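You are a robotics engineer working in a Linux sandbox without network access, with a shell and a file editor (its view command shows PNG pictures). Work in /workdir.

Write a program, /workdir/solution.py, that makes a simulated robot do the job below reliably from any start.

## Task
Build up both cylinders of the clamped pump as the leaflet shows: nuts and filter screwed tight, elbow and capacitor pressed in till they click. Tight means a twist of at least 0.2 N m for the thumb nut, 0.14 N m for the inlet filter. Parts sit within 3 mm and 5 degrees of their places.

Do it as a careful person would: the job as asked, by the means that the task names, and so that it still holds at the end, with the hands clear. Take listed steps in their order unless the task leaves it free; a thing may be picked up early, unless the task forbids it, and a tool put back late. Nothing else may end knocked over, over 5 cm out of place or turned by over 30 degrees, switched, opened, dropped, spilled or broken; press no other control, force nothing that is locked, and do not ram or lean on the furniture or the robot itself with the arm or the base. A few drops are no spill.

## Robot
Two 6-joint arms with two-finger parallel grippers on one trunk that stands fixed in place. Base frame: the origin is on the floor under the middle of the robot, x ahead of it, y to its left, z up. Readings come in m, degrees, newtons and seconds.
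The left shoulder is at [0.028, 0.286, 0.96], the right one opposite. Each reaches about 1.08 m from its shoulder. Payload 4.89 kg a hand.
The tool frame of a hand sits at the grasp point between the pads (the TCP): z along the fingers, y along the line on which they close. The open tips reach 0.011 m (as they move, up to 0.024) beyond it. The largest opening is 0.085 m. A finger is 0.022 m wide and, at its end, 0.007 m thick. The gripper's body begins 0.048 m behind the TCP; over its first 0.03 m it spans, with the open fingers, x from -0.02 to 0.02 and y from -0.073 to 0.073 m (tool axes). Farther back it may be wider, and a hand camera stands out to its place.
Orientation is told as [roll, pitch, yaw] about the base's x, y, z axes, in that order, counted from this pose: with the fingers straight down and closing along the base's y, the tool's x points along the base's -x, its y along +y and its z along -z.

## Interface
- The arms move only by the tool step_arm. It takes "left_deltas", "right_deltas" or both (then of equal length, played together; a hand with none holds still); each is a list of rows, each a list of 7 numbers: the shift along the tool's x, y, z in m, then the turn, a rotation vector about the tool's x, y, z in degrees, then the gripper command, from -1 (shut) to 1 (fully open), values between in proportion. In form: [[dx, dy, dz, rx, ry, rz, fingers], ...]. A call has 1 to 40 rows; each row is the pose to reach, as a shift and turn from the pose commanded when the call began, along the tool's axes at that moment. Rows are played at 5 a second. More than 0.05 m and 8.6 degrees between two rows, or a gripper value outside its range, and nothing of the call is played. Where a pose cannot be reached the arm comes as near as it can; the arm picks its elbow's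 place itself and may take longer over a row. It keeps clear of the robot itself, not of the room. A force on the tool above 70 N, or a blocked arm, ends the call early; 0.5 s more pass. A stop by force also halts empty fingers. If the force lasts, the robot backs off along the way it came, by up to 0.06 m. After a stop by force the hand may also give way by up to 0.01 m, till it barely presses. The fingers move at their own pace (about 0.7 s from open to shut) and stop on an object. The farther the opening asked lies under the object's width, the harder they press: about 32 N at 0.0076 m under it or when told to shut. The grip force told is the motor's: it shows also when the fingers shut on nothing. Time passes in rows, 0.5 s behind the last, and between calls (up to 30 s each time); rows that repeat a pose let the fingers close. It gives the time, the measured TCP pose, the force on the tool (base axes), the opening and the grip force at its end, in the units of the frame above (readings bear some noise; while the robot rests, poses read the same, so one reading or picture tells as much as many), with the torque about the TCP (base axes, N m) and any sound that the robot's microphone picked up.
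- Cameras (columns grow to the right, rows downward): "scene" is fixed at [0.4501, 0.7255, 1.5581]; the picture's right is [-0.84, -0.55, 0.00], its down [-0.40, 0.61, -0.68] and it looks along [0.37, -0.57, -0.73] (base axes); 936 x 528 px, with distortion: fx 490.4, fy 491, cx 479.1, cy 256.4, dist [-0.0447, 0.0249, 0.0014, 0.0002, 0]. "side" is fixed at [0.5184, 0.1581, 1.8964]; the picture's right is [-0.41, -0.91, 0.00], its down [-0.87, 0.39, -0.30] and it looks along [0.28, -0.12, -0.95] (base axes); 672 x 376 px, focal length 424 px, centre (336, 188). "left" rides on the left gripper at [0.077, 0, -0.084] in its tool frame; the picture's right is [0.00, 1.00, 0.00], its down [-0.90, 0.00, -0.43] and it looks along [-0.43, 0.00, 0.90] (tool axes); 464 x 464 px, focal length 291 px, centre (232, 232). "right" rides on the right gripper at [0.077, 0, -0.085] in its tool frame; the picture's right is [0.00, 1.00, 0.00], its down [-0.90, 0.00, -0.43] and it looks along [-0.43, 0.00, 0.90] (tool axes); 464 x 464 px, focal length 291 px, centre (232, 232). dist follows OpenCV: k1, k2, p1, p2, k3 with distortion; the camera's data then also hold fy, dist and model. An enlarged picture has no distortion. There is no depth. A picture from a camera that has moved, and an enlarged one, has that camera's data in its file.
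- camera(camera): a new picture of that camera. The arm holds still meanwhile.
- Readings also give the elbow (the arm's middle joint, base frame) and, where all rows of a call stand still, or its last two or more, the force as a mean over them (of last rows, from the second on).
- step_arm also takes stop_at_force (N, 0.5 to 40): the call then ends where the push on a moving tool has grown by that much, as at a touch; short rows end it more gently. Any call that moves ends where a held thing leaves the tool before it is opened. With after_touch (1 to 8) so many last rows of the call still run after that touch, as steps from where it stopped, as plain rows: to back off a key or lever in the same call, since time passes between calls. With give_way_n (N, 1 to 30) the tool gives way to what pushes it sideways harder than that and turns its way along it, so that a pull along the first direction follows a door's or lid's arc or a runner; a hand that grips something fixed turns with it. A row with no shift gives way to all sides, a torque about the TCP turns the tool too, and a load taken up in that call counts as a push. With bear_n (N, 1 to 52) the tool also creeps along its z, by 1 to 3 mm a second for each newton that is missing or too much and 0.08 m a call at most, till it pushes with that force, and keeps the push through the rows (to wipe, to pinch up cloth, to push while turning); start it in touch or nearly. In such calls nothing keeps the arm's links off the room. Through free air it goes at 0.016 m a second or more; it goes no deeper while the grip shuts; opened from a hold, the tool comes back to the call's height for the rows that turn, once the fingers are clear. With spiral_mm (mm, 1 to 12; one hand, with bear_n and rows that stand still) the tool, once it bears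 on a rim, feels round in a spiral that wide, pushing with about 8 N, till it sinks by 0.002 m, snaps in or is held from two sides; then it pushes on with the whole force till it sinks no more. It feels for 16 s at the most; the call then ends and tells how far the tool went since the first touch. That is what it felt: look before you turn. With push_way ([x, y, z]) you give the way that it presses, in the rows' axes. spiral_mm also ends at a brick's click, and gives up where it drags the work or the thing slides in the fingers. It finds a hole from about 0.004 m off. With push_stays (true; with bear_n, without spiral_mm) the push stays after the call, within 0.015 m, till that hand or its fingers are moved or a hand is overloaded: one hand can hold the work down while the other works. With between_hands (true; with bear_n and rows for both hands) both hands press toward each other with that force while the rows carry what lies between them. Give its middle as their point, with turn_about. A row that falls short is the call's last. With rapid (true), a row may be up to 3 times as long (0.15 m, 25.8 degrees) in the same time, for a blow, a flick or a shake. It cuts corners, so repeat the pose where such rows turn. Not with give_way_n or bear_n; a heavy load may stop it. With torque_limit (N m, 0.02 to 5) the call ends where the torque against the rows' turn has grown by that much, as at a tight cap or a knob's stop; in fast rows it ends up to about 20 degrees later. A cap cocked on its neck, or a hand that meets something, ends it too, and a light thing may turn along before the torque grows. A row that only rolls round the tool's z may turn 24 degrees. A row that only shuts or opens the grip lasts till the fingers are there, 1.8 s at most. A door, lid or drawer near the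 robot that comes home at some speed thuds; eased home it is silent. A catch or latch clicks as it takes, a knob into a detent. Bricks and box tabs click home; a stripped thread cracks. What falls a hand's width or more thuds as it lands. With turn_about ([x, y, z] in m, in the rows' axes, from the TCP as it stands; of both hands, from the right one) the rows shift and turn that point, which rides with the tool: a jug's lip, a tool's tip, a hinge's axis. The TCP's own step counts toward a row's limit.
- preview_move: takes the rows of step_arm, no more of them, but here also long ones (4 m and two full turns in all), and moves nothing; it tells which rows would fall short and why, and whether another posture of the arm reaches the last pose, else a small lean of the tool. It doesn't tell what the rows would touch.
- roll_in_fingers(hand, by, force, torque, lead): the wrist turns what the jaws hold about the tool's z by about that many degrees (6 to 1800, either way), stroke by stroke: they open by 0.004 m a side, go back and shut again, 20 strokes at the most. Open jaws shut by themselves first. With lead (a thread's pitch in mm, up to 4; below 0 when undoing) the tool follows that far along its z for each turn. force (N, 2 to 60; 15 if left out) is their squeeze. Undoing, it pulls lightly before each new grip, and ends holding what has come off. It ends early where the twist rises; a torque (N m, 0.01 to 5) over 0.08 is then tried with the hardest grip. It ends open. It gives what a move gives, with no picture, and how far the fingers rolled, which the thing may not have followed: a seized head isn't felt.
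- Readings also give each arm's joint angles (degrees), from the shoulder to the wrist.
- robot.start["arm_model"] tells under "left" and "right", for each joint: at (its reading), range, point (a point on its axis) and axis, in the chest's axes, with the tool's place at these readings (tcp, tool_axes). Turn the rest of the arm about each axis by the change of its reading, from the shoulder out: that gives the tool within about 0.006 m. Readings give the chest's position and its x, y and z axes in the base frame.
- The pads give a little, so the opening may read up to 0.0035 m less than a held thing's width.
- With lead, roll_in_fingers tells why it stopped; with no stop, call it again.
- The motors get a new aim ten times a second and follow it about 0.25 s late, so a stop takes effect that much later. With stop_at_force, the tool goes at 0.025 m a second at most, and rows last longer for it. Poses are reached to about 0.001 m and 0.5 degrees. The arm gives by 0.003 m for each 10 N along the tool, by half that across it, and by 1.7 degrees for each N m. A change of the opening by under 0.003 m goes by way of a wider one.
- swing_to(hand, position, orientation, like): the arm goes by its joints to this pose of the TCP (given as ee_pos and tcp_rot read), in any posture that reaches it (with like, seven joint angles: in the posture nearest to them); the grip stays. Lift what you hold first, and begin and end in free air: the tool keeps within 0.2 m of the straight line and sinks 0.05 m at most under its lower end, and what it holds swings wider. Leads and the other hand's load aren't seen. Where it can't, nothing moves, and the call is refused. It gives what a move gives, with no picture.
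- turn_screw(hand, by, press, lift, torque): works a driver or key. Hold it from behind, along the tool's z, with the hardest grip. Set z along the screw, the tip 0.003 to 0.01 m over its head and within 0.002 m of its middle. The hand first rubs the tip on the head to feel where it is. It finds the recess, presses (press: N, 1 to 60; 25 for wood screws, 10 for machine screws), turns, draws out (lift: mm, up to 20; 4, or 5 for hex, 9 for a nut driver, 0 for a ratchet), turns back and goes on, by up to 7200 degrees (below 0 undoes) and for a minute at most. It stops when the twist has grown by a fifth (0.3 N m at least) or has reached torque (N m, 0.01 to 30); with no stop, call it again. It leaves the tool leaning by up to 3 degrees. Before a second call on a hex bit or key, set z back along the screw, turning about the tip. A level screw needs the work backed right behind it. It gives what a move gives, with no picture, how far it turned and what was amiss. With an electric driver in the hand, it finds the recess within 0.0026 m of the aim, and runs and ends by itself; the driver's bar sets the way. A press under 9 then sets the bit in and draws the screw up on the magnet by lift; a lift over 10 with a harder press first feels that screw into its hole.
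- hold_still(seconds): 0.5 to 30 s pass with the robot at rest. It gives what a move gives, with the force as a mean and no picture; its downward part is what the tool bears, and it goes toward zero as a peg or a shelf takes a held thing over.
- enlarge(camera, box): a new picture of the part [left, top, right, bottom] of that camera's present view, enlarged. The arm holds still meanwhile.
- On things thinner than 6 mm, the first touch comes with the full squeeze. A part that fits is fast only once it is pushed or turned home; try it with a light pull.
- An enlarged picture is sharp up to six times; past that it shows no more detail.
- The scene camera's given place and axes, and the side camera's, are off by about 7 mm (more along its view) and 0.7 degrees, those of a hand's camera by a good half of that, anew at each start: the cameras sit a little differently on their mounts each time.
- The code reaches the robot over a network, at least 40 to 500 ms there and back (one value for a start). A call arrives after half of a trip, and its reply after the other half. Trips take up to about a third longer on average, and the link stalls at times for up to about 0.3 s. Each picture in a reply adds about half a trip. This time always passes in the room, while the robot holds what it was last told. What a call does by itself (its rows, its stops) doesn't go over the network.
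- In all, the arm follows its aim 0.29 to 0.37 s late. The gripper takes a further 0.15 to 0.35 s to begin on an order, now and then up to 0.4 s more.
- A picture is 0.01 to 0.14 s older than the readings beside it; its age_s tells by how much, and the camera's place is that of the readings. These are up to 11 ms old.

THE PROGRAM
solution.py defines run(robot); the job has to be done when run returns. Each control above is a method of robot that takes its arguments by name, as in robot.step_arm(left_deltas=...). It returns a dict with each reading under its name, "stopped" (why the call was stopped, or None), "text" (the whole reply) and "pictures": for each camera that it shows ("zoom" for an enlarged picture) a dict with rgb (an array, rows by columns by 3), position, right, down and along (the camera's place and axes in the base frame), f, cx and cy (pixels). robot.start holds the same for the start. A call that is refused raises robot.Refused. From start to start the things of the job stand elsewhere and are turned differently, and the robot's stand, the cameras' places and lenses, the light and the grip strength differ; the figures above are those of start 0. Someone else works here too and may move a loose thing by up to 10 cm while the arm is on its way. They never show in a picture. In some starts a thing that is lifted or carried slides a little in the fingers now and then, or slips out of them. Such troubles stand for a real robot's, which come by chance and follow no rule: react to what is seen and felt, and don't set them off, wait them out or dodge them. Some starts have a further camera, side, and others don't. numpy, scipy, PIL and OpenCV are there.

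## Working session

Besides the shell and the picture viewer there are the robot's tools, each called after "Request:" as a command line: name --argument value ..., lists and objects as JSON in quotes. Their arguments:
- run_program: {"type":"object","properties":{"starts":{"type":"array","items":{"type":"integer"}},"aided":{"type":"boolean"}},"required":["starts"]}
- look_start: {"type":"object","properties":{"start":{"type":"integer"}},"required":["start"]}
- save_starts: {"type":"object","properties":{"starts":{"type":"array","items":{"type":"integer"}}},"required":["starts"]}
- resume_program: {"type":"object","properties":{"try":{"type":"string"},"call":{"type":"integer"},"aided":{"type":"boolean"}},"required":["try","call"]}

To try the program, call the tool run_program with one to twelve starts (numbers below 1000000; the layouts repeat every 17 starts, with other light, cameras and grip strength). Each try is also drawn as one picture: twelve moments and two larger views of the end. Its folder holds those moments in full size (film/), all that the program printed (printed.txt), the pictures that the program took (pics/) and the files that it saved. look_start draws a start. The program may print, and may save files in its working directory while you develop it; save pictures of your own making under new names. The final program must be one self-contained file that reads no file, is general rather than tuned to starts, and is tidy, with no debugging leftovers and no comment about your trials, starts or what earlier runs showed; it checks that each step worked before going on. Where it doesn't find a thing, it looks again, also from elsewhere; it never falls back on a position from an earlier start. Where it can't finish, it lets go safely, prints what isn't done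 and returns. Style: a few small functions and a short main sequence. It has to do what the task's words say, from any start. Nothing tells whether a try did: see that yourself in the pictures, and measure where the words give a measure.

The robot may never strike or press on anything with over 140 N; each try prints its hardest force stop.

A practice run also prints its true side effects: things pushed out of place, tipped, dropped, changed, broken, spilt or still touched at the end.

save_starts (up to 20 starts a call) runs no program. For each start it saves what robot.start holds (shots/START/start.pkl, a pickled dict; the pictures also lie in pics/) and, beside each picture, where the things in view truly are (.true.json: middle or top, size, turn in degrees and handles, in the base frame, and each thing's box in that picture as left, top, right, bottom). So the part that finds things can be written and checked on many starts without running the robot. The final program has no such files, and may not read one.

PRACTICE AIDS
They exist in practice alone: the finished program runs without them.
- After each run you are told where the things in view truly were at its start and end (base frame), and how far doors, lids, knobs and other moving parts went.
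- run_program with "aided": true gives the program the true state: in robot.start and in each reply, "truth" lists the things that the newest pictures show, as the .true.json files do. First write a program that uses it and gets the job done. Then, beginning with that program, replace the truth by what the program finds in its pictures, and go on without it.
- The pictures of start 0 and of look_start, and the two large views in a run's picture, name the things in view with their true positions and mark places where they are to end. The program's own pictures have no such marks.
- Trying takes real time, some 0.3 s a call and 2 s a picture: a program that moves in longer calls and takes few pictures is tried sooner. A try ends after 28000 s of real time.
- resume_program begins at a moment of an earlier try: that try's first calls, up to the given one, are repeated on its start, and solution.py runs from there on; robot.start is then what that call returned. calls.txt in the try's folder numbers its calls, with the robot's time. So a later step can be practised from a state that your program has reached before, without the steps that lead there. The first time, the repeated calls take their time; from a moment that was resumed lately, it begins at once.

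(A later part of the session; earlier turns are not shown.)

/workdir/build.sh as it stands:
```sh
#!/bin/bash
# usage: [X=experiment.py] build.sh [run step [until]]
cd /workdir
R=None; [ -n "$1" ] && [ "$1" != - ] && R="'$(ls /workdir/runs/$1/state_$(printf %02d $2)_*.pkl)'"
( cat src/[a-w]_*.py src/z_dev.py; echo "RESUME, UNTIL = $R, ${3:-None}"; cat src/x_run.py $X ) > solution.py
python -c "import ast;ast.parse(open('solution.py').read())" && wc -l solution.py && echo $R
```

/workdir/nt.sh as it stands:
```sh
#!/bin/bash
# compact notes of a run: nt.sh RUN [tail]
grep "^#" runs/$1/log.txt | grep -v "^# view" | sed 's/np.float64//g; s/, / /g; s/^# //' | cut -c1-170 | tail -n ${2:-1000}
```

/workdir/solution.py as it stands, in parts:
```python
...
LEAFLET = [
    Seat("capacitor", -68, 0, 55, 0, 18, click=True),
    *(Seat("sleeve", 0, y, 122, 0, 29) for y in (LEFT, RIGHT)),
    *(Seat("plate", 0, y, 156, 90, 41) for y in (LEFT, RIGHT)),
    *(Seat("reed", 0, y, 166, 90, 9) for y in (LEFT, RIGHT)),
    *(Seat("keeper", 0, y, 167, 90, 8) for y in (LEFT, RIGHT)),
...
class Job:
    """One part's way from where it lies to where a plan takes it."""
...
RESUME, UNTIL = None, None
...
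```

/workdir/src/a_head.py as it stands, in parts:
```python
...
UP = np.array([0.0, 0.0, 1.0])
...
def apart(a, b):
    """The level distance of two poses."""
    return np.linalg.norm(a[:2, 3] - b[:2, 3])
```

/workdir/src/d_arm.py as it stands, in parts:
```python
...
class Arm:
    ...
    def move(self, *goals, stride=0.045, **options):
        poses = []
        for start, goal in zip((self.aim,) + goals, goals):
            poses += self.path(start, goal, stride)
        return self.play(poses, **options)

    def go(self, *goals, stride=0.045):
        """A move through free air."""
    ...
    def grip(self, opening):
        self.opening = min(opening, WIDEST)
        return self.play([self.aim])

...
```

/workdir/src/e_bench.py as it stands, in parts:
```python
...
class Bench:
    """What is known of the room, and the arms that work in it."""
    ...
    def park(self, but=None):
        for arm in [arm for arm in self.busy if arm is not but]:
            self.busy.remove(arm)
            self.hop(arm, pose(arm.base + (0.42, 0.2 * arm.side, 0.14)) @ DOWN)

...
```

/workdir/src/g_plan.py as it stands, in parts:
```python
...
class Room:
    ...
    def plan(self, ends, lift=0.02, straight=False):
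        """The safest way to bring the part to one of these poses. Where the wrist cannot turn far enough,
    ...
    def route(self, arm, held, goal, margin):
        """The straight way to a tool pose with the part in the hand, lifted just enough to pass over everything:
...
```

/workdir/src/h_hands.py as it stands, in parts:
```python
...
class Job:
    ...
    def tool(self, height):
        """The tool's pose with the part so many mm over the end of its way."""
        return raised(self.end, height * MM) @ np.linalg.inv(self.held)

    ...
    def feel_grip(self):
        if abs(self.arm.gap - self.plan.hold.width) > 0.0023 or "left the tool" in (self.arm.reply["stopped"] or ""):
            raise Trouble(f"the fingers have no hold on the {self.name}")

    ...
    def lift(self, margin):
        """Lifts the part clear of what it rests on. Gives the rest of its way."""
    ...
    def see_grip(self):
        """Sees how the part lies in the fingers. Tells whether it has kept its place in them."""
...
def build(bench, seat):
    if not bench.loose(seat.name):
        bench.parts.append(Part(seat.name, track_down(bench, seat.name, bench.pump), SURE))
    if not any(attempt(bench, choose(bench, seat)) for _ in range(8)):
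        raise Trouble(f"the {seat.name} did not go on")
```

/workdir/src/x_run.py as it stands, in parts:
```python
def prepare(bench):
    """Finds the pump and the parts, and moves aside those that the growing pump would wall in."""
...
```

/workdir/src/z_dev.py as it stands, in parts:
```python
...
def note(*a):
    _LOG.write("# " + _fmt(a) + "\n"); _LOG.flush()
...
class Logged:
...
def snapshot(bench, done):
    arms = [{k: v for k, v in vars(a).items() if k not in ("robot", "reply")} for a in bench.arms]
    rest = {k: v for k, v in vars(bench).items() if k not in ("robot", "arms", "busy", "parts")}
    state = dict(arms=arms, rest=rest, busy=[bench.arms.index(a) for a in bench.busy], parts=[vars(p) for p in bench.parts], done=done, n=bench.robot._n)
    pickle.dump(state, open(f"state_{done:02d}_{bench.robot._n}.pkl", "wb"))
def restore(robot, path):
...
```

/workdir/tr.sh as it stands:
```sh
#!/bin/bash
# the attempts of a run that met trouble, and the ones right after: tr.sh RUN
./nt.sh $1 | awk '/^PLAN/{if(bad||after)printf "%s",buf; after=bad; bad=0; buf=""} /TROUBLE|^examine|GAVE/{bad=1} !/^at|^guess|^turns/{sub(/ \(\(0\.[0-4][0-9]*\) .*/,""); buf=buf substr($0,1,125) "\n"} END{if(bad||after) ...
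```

```bash
cd /workdir && ./build.sh - && for r in runs/0{17,18,21,25}_*; do echo "$r $(grep -c '^# PLAN' $r/log.txt) plans; $(grep -c 'left the tool' $r/log.txt) left; $(grep -c 'TROUBLE' $r/log.txt) troubles"; done; grep -h -B4 "left the tool" runs/0{21,25}_*/log.txt | grep -v "^# view" | sed 's/ | joint angles[^|]*//; s/wrist_force.*finger_gap/gap/' | cut -c1-200 | head -70; cat exp/thin.py | head -40
```

```text
1661 solution.py
None
runs/017_start0 13 plans; 0 left; 1 troubles
runs/017_start1001 7 plans; 3 left; 3 troubles
runs/017_start1015 5 plans; 4 left; 3 troubles
runs/017_start5 24 plans; 2 left; 1 troubles
runs/017_start8 7 plans; 0 left; 1 troubles
runs/017_start9 21 plans; 0 left; 0 troubles
runs/018_start1 0 plans; 0 left; 0 troubles
runs/018_start2 0 plans; 0 left; 0 troubles
runs/018_start3 0 plans; 1 left; 1 troubles
runs/018_start4 0 plans; 4 left; 2 troubles
runs/018_start6 0 plans; 0 left; 0 troubles
runs/018_start7 0 plans; 0 left; 1 troubles
runs/021_start0 18 plans; 6 left; 4 troubles
runs/021_start10 15 plans; 0 left; 0 troubles
runs/021_start1001 11 plans; 3 left; 4 troubles
runs/021_start1015 17 plans; 3 left; 3 troubles
runs/021_start12 18 plans; 0 left; 2 troubles
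runs/021_start8 16 plans; 0 left; 0 troubles
runs/025_start1 28 plans; 3 left; 9 troubles
runs/025_start2 23 plans; 0 left; 2 troubles
runs/025_start3 21 plans; 0 left; 0 troubles
runs/025_start4 23 plans; 1 left; 1 troubles
[264] enlarge {'camera': 'right', 'box': [168.70046603993262, 216.25062314099137, 305.34376361384886, 352.8939207149076]}
# in hand keeper 0.6852 [-0.4, 0.1, -0.0, -0.1, -0.0, -0.0] TRUE [0, -1, 0] t0
[265] step_arm {'right_deltas': '21 rows, last [0.082, 0.2142, -0.168, -0.0261, -0.092, -1.8125, -1.0]'}
    clock: 611.1 | ee_pos: [0.828, -0.052, 0.9556] | tcp_rot: [0.0, 0.0, -1.0] | gap: 0.0002 | grasp_force: 25.8| right joints allow a turn about the tool's z of: [150.0, -190.0] | heard: thud | stopp
# TROUBLE the right arm did not arrive (stopped in row 21 (right hand): the held thing left the tool; the commanded pose is now the measured one)
--
[432] enlarge {'camera': 'right', 'box': [87.78971985911122, 147.13813349637343, 386.9757078772358, 446.324121514498]}
# in hand outlet head 0.6671 [0.3, 0.3, -0.1, -0.1, -0.0, -0.1] TRUE [0, 0, 1] t0
[433] step_arm {'right_deltas': '21 rows, last [-0.2409, -0.1202, -0.1385, -0.0456, 0.0444, 78.4805, -1.0]'}
    clock: 1000.0 | ee_pos: [0.7712, -0.3095, 0.7884] | tcp_rot: [-0.2, 0.2, 70.6] | gap: 0.0 | grasp_force: 23.3| right joints allow a turn about the tool's z of: [240.0, -100.0] | stopped in row 10 
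# TROUBLE the right arm did not arrive (stopped in row 10 (right hand): the held thing left the tool; the commanded pose is now the measured one)
--
[458] enlarge {'camera': 'right', 'box': [87.69029242485524, 146.3681492019134, 387.0719489364178, 445.749805713476]}
# in hand outlet head 0.7174 [0.3, 0.3, -0.1, 0.3, 0.0, 0.0] TRUE [1, 0, 0] t0
[459] step_arm {'right_deltas': '21 rows, last [-0.2385, -0.0071, -0.169, 0.216, -0.1723, 63.7317, -1.0]'}
    clock: 1069.4 | ee_pos: [0.7714, -0.2191, 0.8003] | tcp_rot: [-0.3, 0.1, 41.0] | gap: 0.0 | grasp_force: 24.6| right joints allow a turn about the tool's z of: [210.0, -140.0] | stopped in row 12 
# TROUBLE the right arm did not arrive (stopped in row 12 (right hand): the held thing left the tool; the commanded pose is now the measured one)
--
# near [1.0, 1.0]
[270] step_arm {'right_deltas': '6 rows, last [-0.0014, 0.0007, 0.0154, -0.0, -0.0, 0.0, -0.4824]', 'stop_at_force': 5}
    clock: 601.2 | ee_pos: [0.6288, -0.0882, 0.7453] | tcp_rot: [0.2, 7.2, 129.6] | gap: 0.022 | grasp_force: 0.1| right joints allow a turn about the tool's z of: [280.0, -60.0] | stopped in row 6 (r
[271] step_arm {'right_deltas': '1 rows, last [-0.0, -0.0, -0.0, 0.0, -0.0, -0.0, -1.0]'}
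    clock: 603.0 | ee_pos: [0.6284, -0.0885, 0.7461] | tcp_rot: [0.2, 7.2, 129.6] | gap: 0.0 | grasp_force: 26.3| right joints allow a turn about the tool's z of: [280.0, -60.0] | stopped in row 1 (ri
--
[291] enlarge {'camera': 'right', 'box': [149.29079144125944, 194.9886521030429, 311.35569312765494, 357.0535537894384]}
# in hand reed 0.5127 [-0.5, -0.0, -0.0, -0.1, -0.0, -0.0] TRUE [0, 0, 0] t0
[292] step_arm {'right_deltas': '19 rows, last [-0.2321, 0.055, -0.1117, -14.6803, -0.0625, -54.6427, -1.0]'}
    clock: 648.4 | ee_pos: [0.7823, -0.2167, 0.957] | tcp_rot: [-0.1, -15.1, -0.8] | gap: 0.0 | grasp_force: 26.1| right joints allow a turn about the tool's z of: [160.0, -180.0] | stopped in row 19 
# TROUBLE the right arm did not arrive (stopped in row 19 (right hand): the held thing left the tool; the commanded pose is now the measured one)
--
    clock: 168.7 | ee_pos: [0.9738, -0.0986, 0.7671] | tcp_rot: [-0.2, -15.1, -0.1] | gap: 0.0404 | grasp_force: 0.1| right joints allow a turn about the tool's z of: [160.0, -180.0]
[65] step_arm {'right_deltas': '1 rows, last [-0.0, -0.0, -0.0, 0.0, -0.0, -0.0, -1.0]'}
    clock: 170.3 | ee_pos: [0.974, -0.0988, 0.7674] | tcp_rot: [0.1, -14.9, -0.2] | gap: 0.0319 | grasp_force: 38.1| right joints allow a turn about the tool's z of: [160.0, -180.0]
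[66] step_arm {'right_deltas': '16 rows, last [-0.019, -0.0017, -0.0893, -0.0, 0.0, 0.0, -1.0]', 'stop_at_force': 12}
    clock: 174.6 | ee_pos: [0.9741, -0.0989, 0.812] | tcp_rot: [0.1, -14.8, -0.2] | gap: 0.0001 | grasp_force: 26.1| right joints allow a turn about the tool's z of: [160.0, -180.0] | stopped in row 1
--
[87] enlarge {'camera': 'right', 'box': [172.23389790978877, 202.71047573800084, 296.16680446815434, 326.64338229636644]}
# in hand nut 0.7668 [-0.2, -0.0, -0.0, 0.1, 0.0, -0.0] TRUE [0, -1, 0] t0
[88] step_arm {'right_deltas': '21 rows, last [0.1177, 0.0961, -0.1645, 25.6203, 12.5519, 43.0531, -1.0]'}
    clock: 226.7 | ee_pos: [0.8746, -0.1464, 0.8945] | tcp_rot: [2.3, -26.5, 57.7] | gap: 0.0001 | grasp_force: 29.9| right joints allow a turn about the tool's z of: [220.0, -120.0] | heard: thud | s
# TROUBLE the right arm did not arrive (stopped in row 17 (right hand): the held thing left the tool; the commanded pose is now the measured one)
--
    clock: 2196.3 | ee_pos: [0.7425, 0.297, 1.0424] | tcp_rot: [10.1, -7.8, 89.0] | gap: 0.0113 | grasp_force: 34.4| left joints allow a turn about the tool's z of: [260.0, -80.0]
[595] step_arm {'left_deltas': '21 rows, last [0.232, 0.0738, 0.1638, 14.1278, -7.8237, 82.8148, -1.0]'}
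    clock: 2201.7 | ee_pos: [0.6379, 0.0876, 0.8638] | tcp_rot: [4.1, -4.8, 5.4] | gap: 0.0113 | grasp_force: 34.3| left joints allow a turn about the tool's z of: [200.0, -150.0]
[596] step_arm {'left_deltas': '8 rows, last [0.0705, -0.1095, 0.0095, -0.6331, -8.3874, 45.9707, -1.0]'}
    clock: 2204.4 | ee_pos: [0.5948, 0.0048, 0.8423] | tcp_rot: [7.7, -7.8, -28.7] | gap: 0.0003 | grasp_force: 27.2| left joints allow a turn about the tool's z of: [170.0, -170.0] | stopped in row 8
--
    clock: 2367.9 | ee_pos: [0.6327, 0.121, 0.7493] | tcp_rot: [-24.0, -6.8, -4.0] | gap: 0.0202 | grasp_force: 0.1| left joints allow a turn about the tool's z of: [170.0, -170.0] | stopped in row 9 
[624] step_arm {'left_deltas': '1 rows, last [-0.0, 0.0, -0.0, -0.0, -0.0, -0.0, -1.0]'}
    clock: 2369.7 | ee_pos: [0.6327, 0.121, 0.7492] | tcp_rot: [-24.0, -6.8, -4.0] | gap: 0.0113 | grasp_force: 34.7| left joints allow a turn about the tool's z of: [170.0, -170.0]
[625] step_arm {'left_deltas': '12 rows, last [-0.0063, -0.0214, -0.0477, -0.0, 0.0, -0.0, -1.0]', 'stop_at_force': 12}
    clock: 2373.8 | ee_pos: [0.6332, 0.1212, 0.7528] | tcp_rot: [-24.1, -6.8, -4.0] | gap: 0.0 | grasp_force: 28.1| left joints allow a turn about the tool's z of: [170.0, -170.0] | stopped in row 1 (
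--
# near [0.59]
[694] step_arm {'right_deltas': '9 rows, last [-0.0035, -0.0002, 0.0266, 0.0, -0.0, -0.0, -0.5412]', 'stop_at_force': 5}
    clock: 2680.8 | ee_pos: [0.6339, 0.1165, 0.7492] | tcp_rot: [24.0, 6.8, 175.9] | gap: 0.0198 | grasp_force: 0.0| right joints allow a turn about the tool's z of: [300.0, -40.0] | stopped in row 9 
[695] step_arm {'right_deltas': '1 rows, last [-0.0, -0.0, 0.0, 0.0, 0.0, -0.0, -1.0]'}
    clock: 2683.0 | ee_pos: [0.6337, 0.1178, 0.7524] | tcp_rot: [24.1, 6.7, 175.9] | gap: 0.0 | grasp_force: 28.3| right joints allow a turn about the tool's z of: [300.0, -40.0] | stopped in row 1 (r
--
    clock: 311.6 | ee_pos: [0.6586, -0.35, 0.7411] | tcp_rot: [-0.1, 0.0, -87.5] | gap: 0.0645 | grasp_force: 0.0| right joints allow a turn about the tool's z of: [90.0, -250.0]
[166] step_arm {'right_deltas': '1 rows, last [-0.0, 0.0, -0.0, -0.0, -0.0, -0.0, -1.0]'}
    clock: 313.6 | ee_pos: [0.6587, -0.35, 0.7412] | tcp_rot: [-0.2, 0.0, -87.6] | gap: 0.056 | grasp_force: 25.0| right joints allow a turn about the tool's z of: [90.0, -250.0]
[167] step_arm {'right_deltas': '8 rows, last [-0.0, 0.0, -0.043, 0.0, 0.0, 0.0, -1.0]', 'stop_at_force': 12}
    clock: 316.5 | ee_pos: [0.6583, -0.3485, 0.7746] | tcp_rot: [0.0, 0.0, -87.6] | gap: 0.0 | grasp_force: 20.6| right joints allow a turn about the tool's z of: [90.0, -250.0] | stopped in row 8 (ri

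def run(robot):
    robot = Logged(robot)
    bench, done = restore(robot, RESUME)
    for name in ("reed", "gasket"):
        seat = next(s for s in LEAFLET if s.name == name)
        part = bench.loose(name)[0]
        attempt(bench, to_bench(bench, part, seat))
        for lean, bear, under in ([(0, 10, 3), (0, 15, 3), (0, 10, 3), (0, 20, 3), (15, 10, 3), (7.5, 10, 3), (7.5, 15, 3), (0, 15, 9), (22.5, 15, 3)] if name == "reed" else [(0, 10, 3), (0, 15, 9), (15, 15, 3), (30, 15, 3)]):
            arm = bench.nearer_arm(part.frame)
            hold = min(holds(name, ((0, 0, 1), (0, 0, 1)), False), key=lambda h: abs(h.tool[:3, 2] @ (0, 1, 0) - np.sin(np.radians(lean))) - h.tool[2, 2] * -0.01)
            risk, start = Room(bench, part).safest(arm, hold, likenesses(name, part.frame))
            if start is None:
                continue
            job = Job(bench, Plan(0, part, arm, hold, start, start, seat, True))
            note("VARIANT", name, lean, bear, under, 180 - tilt_of(start @ hold.tool))
            try:
                frame = job.reach()
                way = (-arm.aim[2, :3]).tolist()
                arm.play([arm.aim] * 3, bear_n=bear, push_way=way)
                note("borne", job.tips(arm.now) * 1e3 - 720, arm.force)
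                arm.opening = hold.width - under * MM
                arm.play([arm.aim] * 7, bear_n=bear, push_way=way)
                note("closed", job.tips(arm.now) * 1e3 - 720, arm.force, arm.gap, arm.reply[arm.name + "_grasp_force"])
                if arm.gap < hold.width - 0.0015:
                    raise Trouble('no hold')
                job.held[(0, 2), 3] = np.linalg.solve(arm.now, frame)[(0, 2), 3]
                job.lift(0.015)
                job.see_grip()
                at = arm.aim
                arm.go(turned(raised(at, 0.03), 30), at, stride=0.02)
                job.see_grip()
                note("carried", arm.gap, arm.reply[arm.name + "_grasp_force"])
                job.set_down()
                part.frame = arm.now @ job.held
                job.let_go()
            except Trouble as t:
                note("TROUBLE", t)
                job.back_out()
            part.failed = ()
```

```bash
cd /workdir && cat > exp/drops.py <<'EOF'


_bring = Job.bring
DROP = {}


def bring(self):
    share = DROP.pop(self.name, None)
    if share is None or self.plan.stop:
        return _bring(self)
    self.lift(0.015)
    self.see_grip()
    way = self.room.route(self.arm, self.held, self.tool(0), 0.015)
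    cut = max(1, min(len(way), int(share * len(way))))
    self.arm.go(*way[:cut], stride=0.02)
    note("DROP", self.name, share, self.arm.now[:3, 3], "over pump" if apart(self.arm.now, self.bench.pump) < 0.12 else "")
    self.arm.opening = self.plan.hold.width + 0.006
    self.arm.move(*way[cut - 1:cut + 2], stride=0.02)
    self.arm.grip(0)
    self.feel_grip()


Job.bring = bring


def run(robot):
    rng = np.random.default_rng(int(abs(sum(robot.start["left_joint angles"]) + robot.start["pictures"]["scene"]["position"][0]) * 1e4))
    robot = Logged(robot)
    bench, done = restore(robot, RESUME) if RESUME else (Bench(robot), 0)
    if not RESUME:
        prepare(bench)
    for seat in LEAFLET[done:UNTIL]:
        snapshot(bench, done)
        if rng.random() < {"capacitor": 0.9, "elbow": 0.9, "filter": 0.9, "pipe": 0.9, "nut": 0.4, "sleeve": 0.5}.get(seat.name, 0.3):
            DROP[seat.name] = rng.uniform(0.3, 1.0)
        try:
            build(bench, seat)
        except (Trouble, robot.Refused) as trouble:
            note("GAVE UP", trouble)
            if seat.name in ("sleeve", "plate", "inlet head", "outlet head"):
                break
        done += 1
    with suppress(Trouble, robot.Refused):
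        bench.park()
    note("END", done, bench.arms[0].reply["clock"], bench.arms[1].reply["clock"])
EOF
X=exp/drops.py ./build.sh -
```

```text
1706 solution.py
None
```

Request:
run_program --starts '[6,7,10,11]' --aided true

```text
start 6: the program ran to its end; ended at 1594 s after 756 calls; force stops 0; side effects: none; picture: runs/026_start6/film.png
truly, at the start (base frame, m): short sleeve middle [0.475, 0.511, 0.737], turned -60.0 degrees; ported valve plate middle [0.302, 0.59, 0.73], turned -127.0 degrees; valve reed middle [0.537, 0.703, 0.742], turned -53.0 degrees; reed keeper middle [0.566, 0.664, 0.744], turned -53.0 degrees; head gasket middle [0.493, 0.76, 0.742], turned -53.0 degrees; inlet head middle [0.278, 0.733, 0.733], turned -111.0 degrees; short sleeve middle [0.974, 0.494, 0.737], turned -141.0 degrees; ported valve plate middle [0.585, 0.276, 0.73], turned 60.0 degrees; valve reed middle [0.905, 0.252, 0.742], turned -35.0 degrees; reed keeper middle [0.865, 0.28, 0.744], turned -35.0 degrees; head gasket middle [0.964, 0.211, 0.742], turned -35.0 degrees; outlet head middle [0.819, 0.159, 0.733], turned -134.0 degrees; cross pipe middle [0.838, 0.536, 0.74], turned -65.0 degrees; thumb nut middle [0.668, 0.58, 0.726], turned -63.0 degrees; thumb nut middle [0.35, 0.677, 0.726], turned 13.0 degrees; thumb nut middle [0.774, 0.511, 0.726], turned 173.0 degrees
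truly, at the end (base frame, m): short sleeve middle [0.618, 0.498, 0.859], turned -60.0 degrees; ported valve plate middle [0.712, 0.406, 0.886], turned 135.0 degrees; valve reed middle [0.712, 0.406, 0.887], turned -50.0 degrees; reed keeper middle [0.619, 0.499, 0.891], turned -45.0 degrees; head gasket middle [0.619, 0.499, 0.887], turned -45.0 degrees; inlet head middle [0.198, 0.777, 0.763], turned 0.0 degrees; short sleeve middle [0.711, 0.406, 0.859], turned 47.0 degrees; ported valve plate middle [0.619, 0.499, 0.886], turned 135.0 degrees; valve reed middle [0.619, 0.499, 0.887], turned -46.0 degrees; reed keeper middle [0.712, 0.406, 0.891], turned -45.0 degrees; head gasket middle [0.712, 0.406, 0.887], turned 135.0 degrees; outlet head middle [0.819, 0.159, 0.733], turned -134.0 degrees; cross pipe middle [0.838, 0.536, 0.74], turned -65.0 degrees; thumb nut middle [0.668, 0.58, 0.726], turned -63.0 degrees; thumb nut middle [0.35, 0.677, 0.726], turned 13.0 degrees; thumb nut middle [0.774, 0.511, 0.726], turned 173.0 degrees
trying again: the fingers have no hold on the capacitor
trying again: the fingers have no hold on the sleeve
trying again: the fingers have no hold on the reed
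trying again: the fingers have no hold on the gasket
trying again: the left arm did not arrive (stopped in row 15 (left hand): the held thing left the tool; the commanded pose is now the measured one)
trying again: the gasket did not come up with the hand
trying again: the gasket did not come up with the hand
trying again: the fingers have no hold on the gasket
trying again: the fingers have no hold on the inlet head
trying again: the inlet head is not where it was
trying again: the left arm did not arrive (stopped in row 8 (left hand): the held thing left the tool; the commanded pose is now the measured one)
trying again: the inlet head did not go down
trying again: the left arm did not arrive (None)

start 7: the program ran to its end; ended at 2945 s after 982 calls; force stops 0; side effects: none; picture: runs/026_start7/film.png
truly, at the start (base frame, m): short sleeve middle [0.901, 0.154, 0.737], turned -66.0 degrees; ported valve plate middle [0.673, 0.558, 0.73], turned -176.0 degrees; valve reed middle [0.887, 0.439, 0.742], turned -94.0 degrees; reed keeper middle [0.883, 0.392, 0.744], turned -94.0 degrees; head gasket middle [0.892, 0.511, 0.742], turned -94.0 degrees; inlet head middle [0.725, 0.346, 0.733], turned 97.0 degrees; short sleeve middle [0.605, -0.064, 0.737], turned 70.0 degrees; ported valve plate middle [0.723, -0.137, 0.73], turned 29.0 degrees; valve reed middle [0.858, -0.192, 0.742], turned -93.0 degrees; reed keeper middle [0.861, -0.144, 0.744], turned -93.0 degrees; head gasket middle [0.854, -0.264, 0.742], turned -93.0 degrees; outlet head middle [0.667, -0.268, 0.733], turned -170.0 degrees; cross pipe middle [0.963, 0.043, 0.74], turned -156.0 degrees; thumb nut middle [0.617, 0.237, 0.726], turned 95.0 degrees; thumb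 nut middle [0.619, 0.386, 0.726], turned 27.0 degrees; thumb nut middle [0.624, 0.021, 0.726], turned -23.0 degrees
truly, at the end (base frame, m): short sleeve middle [0.79, 0.084, 0.859], turned -179.0 degrees; ported valve plate middle [0.79, 0.084, 0.886], turned 91.0 degrees; valve reed middle [0.79, 0.214, 0.887], turned -90.0 degrees; reed keeper middle [0.79, 0.084, 0.891], turned 90.0 degrees; head gasket middle [0.79, 0.215, 0.887], turned -90.0 degrees; inlet head middle [0.789, 0.215, 0.901], turned -90.0 degrees; short sleeve middle [0.791, 0.216, 0.859], turned 101.0 degrees; ported valve plate middle [0.79, 0.215, 0.886], turned 90.0 degrees; valve reed middle [0.79, 0.084, 0.887], turned -89.0 degrees; reed keeper middle [0.789, 0.215, 0.891], turned -90.0 degrees; head gasket middle [0.79, 0.084, 0.887], turned -89.0 degrees; outlet head middle [0.79, 0.084, 0.901], turned -89.0 degrees; cross pipe middle [0.79, 0.149, 0.92], turned -90.0 degrees; thumb nut middle [0.824, 0.215, 0.916], turned 56.0 degrees; thumb nut middle [0.756, 0.215, 0.916], turned -12.0 degrees; thumb nut middle [0.756, 0.084, 0.916], turned 11.0 degrees
trying again: the fingers have no hold on the capacitor
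trying again: the capacitor is not where it was
trying again: the fingers have no hold on the capacitor
trying again: the capacitor is not where it was
trying again: the capacitor is not where it was
trying again: the fingers have no hold on the sleeve
trying again: the fingers have no hold on the keeper
trying again: the hand met something on its way to the keeper
trying again: the fingers have no hold on the elbow
trying again: the fingers have no hold on the elbow
trying again: the fingers have no hold on the elbow
trying again: the fingers have no hold on the elbow
trying again: the fingers have no hold on the elbow
trying again: the fingers have no hold on the elbow
trying again: the fingers have no hold on the elbow
trying again: the fingers have no hold on the elbow
trying again: the filter is not where it was
trying again: the fingers have no hold on the pipe

start 10: the program ran to its end; ended at 1629 s after 569 calls; force stops 0; side effects: top sleeve1 on the floor; picture: runs/026_start10/film.png
truly, at the start (base frame, m): short sleeve middle [0.646, 0.18, 0.737], turned -10.0 degrees; ported valve plate middle [0.733, 0.239, 0.73], turned -166.0 degrees; valve reed middle [0.873, 0.227, 0.742], turned -90.0 degrees; reed keeper middle [0.873, 0.179, 0.744], turned -90.0 degrees; head gasket middle [0.873, 0.299, 0.742], turned -90.0 degrees; inlet head middle [0.713, 0.422, 0.733], turned -103.0 degrees; short sleeve middle [0.638, -0.293, 0.737], turned 161.0 degrees; ported valve plate middle [0.736, -0.273, 0.73], turned -102.0 degrees; valve reed middle [0.869, -0.393, 0.742], turned -90.0 degrees; reed keeper middle [0.869, -0.345, 0.744], turned -90.0 degrees; head gasket middle [0.869, -0.465, 0.742], turned -90.0 degrees;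 outlet head middle [0.632, -0.453, 0.733], turned 179.0 degrees; cross pipe middle [1.093, -0.345, 0.74], turned 157.0 degrees; thumb nut middle [0.654, 0.07, 0.726], turned 66.0 degrees; thumb nut middle [0.612, 0.281, 0.726], turned 170.0 degrees; thumb nut middle [0.956, -0.006, 0.726], turned -135.0 degrees
truly, at the end (base frame, m): short sleeve middle [0.79, 0.016, 0.859], turned -60.0 degrees; ported valve plate middle [0.733, 0.239, 0.73], turned -166.0 degrees; valve reed middle [0.873, 0.227, 0.742], turned -90.0 degrees; reed keeper middle [0.873, 0.179, 0.744], turned -90.0 degrees; head gasket middle [0.873, 0.299, 0.742], turned -90.0 degrees; inlet head middle [0.713, 0.422, 0.733], turned -103.0 degrees; short sleeve middle [1.322, 1.193, 0.025], turned -18.0 degrees; ported valve plate middle [0.736, -0.273, 0.73], turned -102.0 degrees; valve reed middle [0.869, -0.393, 0.742], turned -90.0 degrees; reed keeper middle [0.869, -0.345, 0.744], turned -90.0 degrees; head gasket middle [0.869, -0.464, 0.742], turned -90.0 degrees; outlet head middle [0.632, -0.453, 0.733], turned 179.0 degrees; cross pipe middle [1.093, -0.345, 0.74], turned 157.0 degrees; thumb nut middle [0.654, 0.07, 0.726], turned 66.0 degrees; thumb nut middle [0.612, 0.281, 0.726], turned 170.0 degrees; thumb nut middle [0.956, -0.006, 0.726], turned -135.0 degrees
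trying again: the fingers have no hold on the elbow
trying again: the fingers have no hold on the capacitor
trying again: the fingers have no hold on the sleeve
trying again: the fingers have no hold on the sleeve
trying again: the sleeve is not where it was
trying again: the sleeve is not where it was
trying again: the sleeve is not where it was
trying again: the sleeve is not where it was
trying again: the fingers have no hold on the sleeve
trying again: the sleeve is not where it was
trying again: the sleeve is not where it was

start 11: the program ran to its end; ended at 3930 s after 1202 calls; force stops 0; side effects: none; picture: runs/026_start11/film.png
truly, at the start (base frame, m): short sleeve middle [0.708, 0.231, 0.737], turned 83.0 degrees; ported valve plate middle [0.671, 0.393, 0.73], turned -177.0 degrees; valve reed middle [0.835, 0.195, 0.742], turned -93.0 degrees; reed keeper middle [0.832, 0.147, 0.744], turned -93.0 degrees; head gasket middle [0.839, 0.267, 0.742], turned -93.0 degrees; inlet head middle [0.625, 0.109, 0.733], turned -92.0 degrees; short sleeve middle [0.947, -0.17, 0.737], turned 138.0 degrees; ported valve plate middle [0.627, -0.292, 0.73], turned -75.0 degrees; valve reed middle [0.824, -0.413, 0.742], turned -86.0 degrees; reed keeper middle [0.82, -0.365, 0.744], turned -86.0 degrees; head gasket middle [0.829, -0.485, 0.742], turned -86.0 degrees; outlet head middle [0.688, -0.55, 0.733], turned -32.0 degrees; cross pipe middle [1.048, -0.259, 0.74], turned -94.0 degrees; thumb nut middle [0.595, 0.027, 0.726], turned -78.0 degrees; thumb nut middle [0.885, -0.095, 0.726], turned -88.0 degrees; thumb nut middle [0.598, -0.368, 0.726], turned -81.0 degrees
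truly, at the end (base frame, m): short sleeve middle [0.74, -0.034, 0.859], turned 56.0 degrees; ported valve plate middle [0.74, -0.166, 0.886], turned 90.0 degrees; valve reed middle [0.739, -0.035, 0.887], turned -90.0 degrees; reed keeper middle [0.739, -0.035, 0.891], turned -90.0 degrees; head gasket middle [0.739, -0.166, 0.887], turned -90.0 degrees; inlet head middle [0.739, -0.034, 0.901], turned -90.0 degrees; short sleeve middle [0.739, -0.166, 0.859], turned 154.0 degrees; ported valve plate middle [0.739, -0.034, 0.886], turned 90.0 degrees; valve reed middle [0.74, -0.166, 0.887], turned -90.0 degrees; reed keeper middle [0.74, -0.166, 0.891], turned -90.0 degrees; head gasket middle [0.739, -0.034, 0.887], turned -91.0 degrees; outlet head middle [0.74, -0.166, 0.901], turned -90.0 degrees; cross pipe middle [0.739, -0.1, 0.92], turned -90.0 degrees; thumb nut middle [0.774, -0.166, 0.916], turned -40.0 degrees; thumb nut middle [0.774, -0.035, 0.916], turned 164.0 degrees; thumb nut middle [0.706, -0.035, 0.916], turned -34.0 degrees
trying again: the fingers have no hold on the capacitor
trying again: the fingers have no hold on the sleeve
trying again: the fingers have no hold on the plate
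trying again: the fingers have no hold on the keeper
trying again: the fingers have no hold on the keeper
trying again: the fingers have no hold on the outlet head
trying again: the right arm did not arrive (stopped in row 10 (right hand): the held thing left the tool; the commanded pose is now the measured one)
trying again: the nut is not where it was
trying again: the nut is not where it was
trying again: the fingers have no hold on the elbow
trying again: the fingers have no hold on the elbow
trying again: the hand met something on its way to the elbow
trying again: the fingers have no hold on the elbow
trying again: the fingers have no hold on the elbow
trying again: the fingers have no hold on the elbow
trying again: the fingers have no hold on the elbow
trying again: the fingers have no hold on the elbow
trying again: the fingers have no hold on the filter
trying again: the fingers have no hold on the pipe
trying again: the pipe lies askew in the fingers
```

```bash
cd /workdir && sed -i 's/TROUBLE|^examine|GAVE/TROUBLE|^examine|GAVE|DROP/' tr.sh && ./tr.sh 026_start10 | cut -c1-130
```

```text
PLAN elbow right 9.3 STOP lean 0 0 [0.891 -0.047 0.72] tilt 0 0 139.4
find elbow ((0.89) [-0.2 0.7 0.1] (-0.5))
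near [0.98 1.0]
TROUBLE the fingers have no hold on the elbow
done [0.89 0.93] [1.2 1.6 0.1 0.0 0.0 -0.8] 
PLAN capacitor right 0.5 seat lean 8 8 [0.644 -0.106 0.72] tilt 0 0 182.4
find capacitor ((0.99) [0.1 0.5 0.0] (0.0))
near [1.0 0.8]
in hand capacitor 0.752 [-0.1 0.7 0.2 0.5 -0.1 -0.0] 
DROP capacitor 0.4352 [0.6574 -0.0954 0.8577] 
TROUBLE the fingers have no hold on the capacitor
done [0.14 0.08] [0.1 0.7 0.0 -0.0 0.0 -0.0] 
examine capacitor 0.9894 [0.6587 -0.0948 0.7199] tilt 0.0 low 0.0 
PLAN capacitor right 0.5 seat lean 7 8 [0.659 -0.095 0.72] tilt 0 0 226.6
find capacitor ((0.91) [0.2 0.1 0.0] (-0.0))
near [0.98 0.75]
in hand capacitor 0.6935 [-0.1 0.7 0.2 0.7 -0.1 -0.0] 
in hand capacitor 0.7422 [-0.0 0.2 0.0 0.3 -0.0 -0.0] 
done [1.0 0.97] [0.3 -0.2 -0.1 -0.1 0.0 -0.0] 
PLAN sleeve right 0.6 seat lean 0 0 [0.647 0.181 0.72] tilt 0 0 273.3
find sleeve ((0.99) [-0.5 -0.9 0.1] (-0.0))
near [1.0 1.0]
in hand sleeve 0.7374 [-0.2 -0.5 -0.1 0.1 -0.1 -0.0] TRUE [1 1 0] t0
DROP sleeve 0.4685 [0.6998 0.1201 0.8573] 
TROUBLE the fingers have no hold on the sleeve
done [0.02 0.05] [0.3 0.6 0.0 -0.0 0.0 -0.0] TRUE [-24 28 0] t0
examine sleeve 0.9924 [0.7001 0.1201 0.7199] tilt 0.0001 low -0.0 TRUE [0 0 0] t0
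PLAN sleeve right 0.6 seat lean 0 0 [0.7 0.12 0.72] tilt 0 0 318.9
find sleeve ((1.0) [-0.5 -0.0 0.0] (-0.0))
near [1.0 1.0]
in hand sleeve 0.7018 [-0.2 -0.1 -0.0 0.3 -0.0 0.0] TRUE [1 0 0] t0
in hand sleeve 0.6876 [0.0 0.0 -0.0 0.1 0.1 -0.0] TRUE [0 0 0] t0
done [0.5 0.92] [-0.9 0.1 -0.1 -0.0 -0.0 0.0] TRUE [0 1 0] t0
PLAN sleeve right 0.6 seat lean 0 0 [0.638 -0.293 0.72] tilt 0 0 377.5
find sleeve ((0.98) [0.3 0.4 0.1] (0.0))
near [0.98 1.0]
in hand sleeve 0.7646 [-0.2 -0.7 -0.1 0.2 -0.1 -0.0] TRUE [1 0 0] t0
DROP sleeve 0.8469 [0.765 -0.1444 0.9611] over pump
TROUBLE the fingers have no hold on the sleeve
done [0.04 0.03] [-0.3 0.3 -0.0 -0.0 -0.0 0.0] TRUE [0 131 122] t0
examine sleeve 0.2306 [0.7783 -0.0754 0.7449] tilt 90.0 low 0.0 TRUE [12 74 114] t0
examine sleeve 0.2772 [0.7848 -0.0425 0.7659] tilt 90.0 low 0.021 TRUE [-12 59 93] t0
examine sleeve 0.3466 [0.7808 -0.0763 0.829] tilt 92.4929 low 0.0827 TRUE [9 75 31] t0
examine sleeve 0.3799 [0.7942 -0.0474 0.8622] tilt 90.0 low 0.1173 TRUE [-4 80 -3] t0
examine sleeve 0.3834 [0.6954 -0.2681 0.7449] tilt 89.9999 low 0.0 TRUE [78 288 114] t0
examine sleeve 0.2806 [0.7432 -0.2644 0.7449] tilt 90.0 low 0.0 TRUE [50 297 114] t0
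examine sleeve 0.4171 [0.8254 0.0401 0.7449] tilt 90.0001 low -0.0 TRUE [-35 -41 114] t0
examine sleeve 0.4267 [0.7625 -0.0533 0.8228] tilt 90.0 low 0.0779 TRUE [11 69 36] t0
examine sleeve 0.3585 [0.8534 -0.0776 0.7461] tilt 92.4593 low -0.0002 TRUE [-46 93 114] t0
examine sleeve 0.2264 [0.9624 -0.2488 0.753] tilt 90.0 low 0.0081 TRUE [-189 265 106] t0
examine sleeve 0.3346 [0.9569 -0.3553 0.7449] tilt 90.0001 low -0.0 TRUE [-167 354 114] t0
examine sleeve 0.4286 [0.8723 -0.4798 0.7627] tilt 90.0 low 0.0178 TRUE [-82 479 96] t0
examine sleeve 0.328 [0.7132 0.2172 0.7449] tilt 90.0001 low -0.0 TRUE [60 -205 114] t0
examine sleeve 0.3387 [0.7062 0.2437 0.7449] tilt 90.0 low 0.0 TRUE [67 -232 114] t0
examine sleeve 0.2896 [0.7596 -0.0632 0.7553] tilt 90.0 low 0.0104 TRUE [13 79 104] t0
examine sleeve 0.2676 [0.7588 -0.0504 0.7449] tilt 90.0 low -0.0 TRUE [14 67 114] t0
examine sleeve 0.3583 [0.7394 -0.0171 0.7613] tilt 90.0 low 0.0165 TRUE [40 47 98] t0
examine sleeve 0.5534 [1.0402 0.101 0.7784] tilt 90.0 low 0.0335 TRUE [-249 -68 81] t0
PLAN sleeve left 15.9 seat lean 45 82 [1.04 0.101 0.778] tilt 90 0 774.9
find sleeve (np.float32(0.38) [-2.7 5.8 0.0] (0.0)) (np.float32(0.21) [4.5 34.7 0.0] (-0.0))
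TROUBLE the sleeve is not where it was
done [0.46000000834465027] [1.1 0.0 -1.1 0.0 0.7 -0.0] TRUE [-249 -68 81] t0
PLAN sleeve left 17.0 seat lean 45 82 [1.04 0.101 0.778] tilt 90 0 800.4
find sleeve
TROUBLE the sleeve is not where it was
done [0.4000000059604645] [0.6 -0.0 -0.6 0.1 0.2 0.0] TRUE [-249 -68 81] t0
examine sleeve 0.4167 [1.0187 0.1097 0.7785] tilt 89.9999 low 0.0336 TRUE [-246 -93 81] t0
examine sleeve 0.4435 [1.0499 0.1452 0.7743] tilt 89.9999 low 0.0294 TRUE [-258 -112 85] t0
examine sleeve 0.4012 [1.0496 0.0771 0.7431] tilt 89.5162 low -0.0017 TRUE [-258 -44 116] t0
examine sleeve 0.4156 [1.041 0.0821 0.7686] tilt 90.0 low 0.0237 TRUE [-250 -49 90] t0
examine sleeve 0.4413 [1.0489 0.0761 0.7449] tilt 90.0 low -0.0 TRUE [-258 -43 114] t0
examine sleeve 0.3747 [1.0614 0.0382 0.7581] tilt 92.2026 low 0.012 TRUE [-275 -39 102] t0
examine sleeve 0.3871 [1.025 0.1088 0.7784] tilt 90.0 low 0.0335 TRUE [-252 -92 81] t0
examine sleeve 0.4763 [0.8746 0.317 0.7473] tilt 92.2433 low 0.0012 TRUE [-85 -284 112] t0
examine sleeve 0.446 [0.8746 0.2831 0.7465] tilt 88.8762 low 0.0017 TRUE [-85 -284 112] t0
examine sleeve 0.3665 [0.7732 -0.0254 0.8434] tilt 97.5993 low 0.0943 TRUE [16 58 18] t0
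examine sleeve 0.3468 [0.7885 -0.0422 0.8531] tilt 90.0 low 0.1082 TRUE [18 57 6] t0
examine sleeve 0.2865 [0.7768 -0.1271 0.7449] tilt 90.0 low -0.0 TRUE [30 145 114] t0
examine sleeve 0.2871 [0.7107 0.2271 0.7449] tilt 90.0001 low -0.0 TRUE [63 -215 114] t0
examine sleeve 0.2713 [0.7217 0.2784 0.7449] tilt 90.0001 low -0.0 TRUE [63 -246 114] t0
examine sleeve 0.2587 [0.9007 -0.2701 0.7723] tilt 90.9206 low 0.0269 TRUE [-111 303 87] t0
examine sleeve 0.2375 [0.9638 -0.3318 0.7503] tilt 90.0 low 0.0055 TRUE [-191 348 109] t0
examine sleeve 0.3052 [0.7398 0.2496 0.7449] tilt 90.0 low -0.0 TRUE [67 -230 114] t0
examine sleeve 0.3397 [0.6954 -0.2681 0.7449] tilt 90.0 low -0.0 TRUE [78 288 114] t0
examine sleeve 0.2769 [0.7364 -0.2975 0.7449] tilt 90.0 low -0.0 TRUE [50 297 114] t0
examine sleeve 0.3952 [0.6741 0.4291 0.7449] tilt 89.9999 low 0.0 TRUE [99 -409 114] t0
examine sleeve 0.3336 [0.7064 0.421 0.7449] tilt 90.0 low 0.0 TRUE [67 -401 114] t0
examine sleeve 0.5533 [0.8706 -0.4804 0.7466] tilt 90.0 low 0.0017 TRUE [-81 479 112] t0
PLAN sleeve right 9.0 seat lean 22 68 [0.871 -0.48 0.747] tilt 90 0 1256.8
find sleeve (np.float32(0.43) [0.4 -2.5 0.0] (0.0)) (np.float32(0.14) [-0.9 38.7 0.0] (0.0))
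TROUBLE the sleeve is not where it was
done [0.5] [-0.9 -0.0 -2.7 -0.0 0.4 0.0] TRUE [-81 479 112] t0
examine sleeve 0.4648 [0.8705 -0.4815 0.7449] tilt 90.0 low 0.0 TRUE [-81 481 114] t0
examine sleeve 0.5124 [0.8716 -0.4474 0.7449] tilt 90.0 low 0.0 TRUE [-81 480 114] t0
examine sleeve 0.4702 [0.8703 -0.4482 0.7488] tilt 90.0 low 0.0039 TRUE [-80 481 110] t0
examine sleeve 0.3272 [0.6969 -0.2677 0.7426] tilt 90.0569 low -0.0022 TRUE [76 287 116] t0
examine sleeve 0.2635 [0.7287 -0.2952 0.76] tilt 90.0 low 0.0151 TRUE [57 295 99] t0
PLAN sleeve right 10.1 seat lean 22 68 [0.872 -0.447 0.745] tilt 90 0 1384.9
find sleeve (np.float32(0.43) [-4.3 1.3 -0.0] (0.0)) (np.float32(0.11) [42.4 0.8 0.0] (0.0))
TROUBLE the sleeve is not where it was
done [0.5400000214576721] [-0.5 -0.0 -0.8 -0.1 0.4 0.0] TRUE [-81 480 114] t0
PLAN sleeve right 11.1 seat lean 30 60 [0.872 -0.447 0.745] tilt 90 0 1413.3
find sleeve (np.float32(0.5) [-4.2 0.1 -0.0] (0.0)) (np.float32(0.18) [-4.0 -37.9 0.0] (-0.0))
near [0.75]
TROUBLE the fingers have no hold on the sleeve
done [0.5699999928474426] [0.1 -0.0 -0.4 0.0 -0.1 0.0] TRUE [-77 480 114] t0
PLAN sleeve right 10.8 seat lean 15 75 [0.867 -0.447 0.745] tilt 90 0 1453.0
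find sleeve (np.float32(0.41) [4.4 0.6 0.0] (-0.0)) (np.float32(0.2) [-43.2 1.1 0.0] (0.0))
TROUBLE the sleeve is not where it was
done [0.47999998927116394] [0.1 -0.0 -0.8 -0.0 -0.1 0.0] TRUE [-77 480 114] t0
PLAN sleeve right 11.1 seat lean 22 68 [0.867 -0.447 0.745] tilt 90 0 1481.3
find sleeve
TROUBLE the sleeve is not where it was
done [0.05 0.08] [0.2 -0.0 -0.3 -0.0 0.1 0.0] TRUE [-77 480 114] t0
examine sleeve 0.4345 [0.8704 -0.4813 0.748] tilt 90.0 low 0.0032 TRUE [-81 480 111] t0
examine sleeve 0.5345 [0.8724 -0.447 0.7449] tilt 90.0 low 0.0 TRUE [-82 480 114] t0
examine sleeve 0.2802 [0.733 -0.2975 0.7449] tilt 90.0 low -0.0 TRUE [53 297 114] t0
examine sleeve 0.2763 [0.7359 -0.262 0.7597] tilt 90.0 low 0.0149 TRUE [58 295 99] t0
examine sleeve 0.4461 [0.8456 -0.4636 0.7673] tilt 90.0 low 0.0225 TRUE [-73 480 92] t0
examine sleeve 0.281 [0.7267 -0.2973 0.7584] tilt 90.0 low 0.0135 TRUE [60 297 101] t0
GAVE UP the sleeve did not go on
END 2 1249.2 1628.5
```

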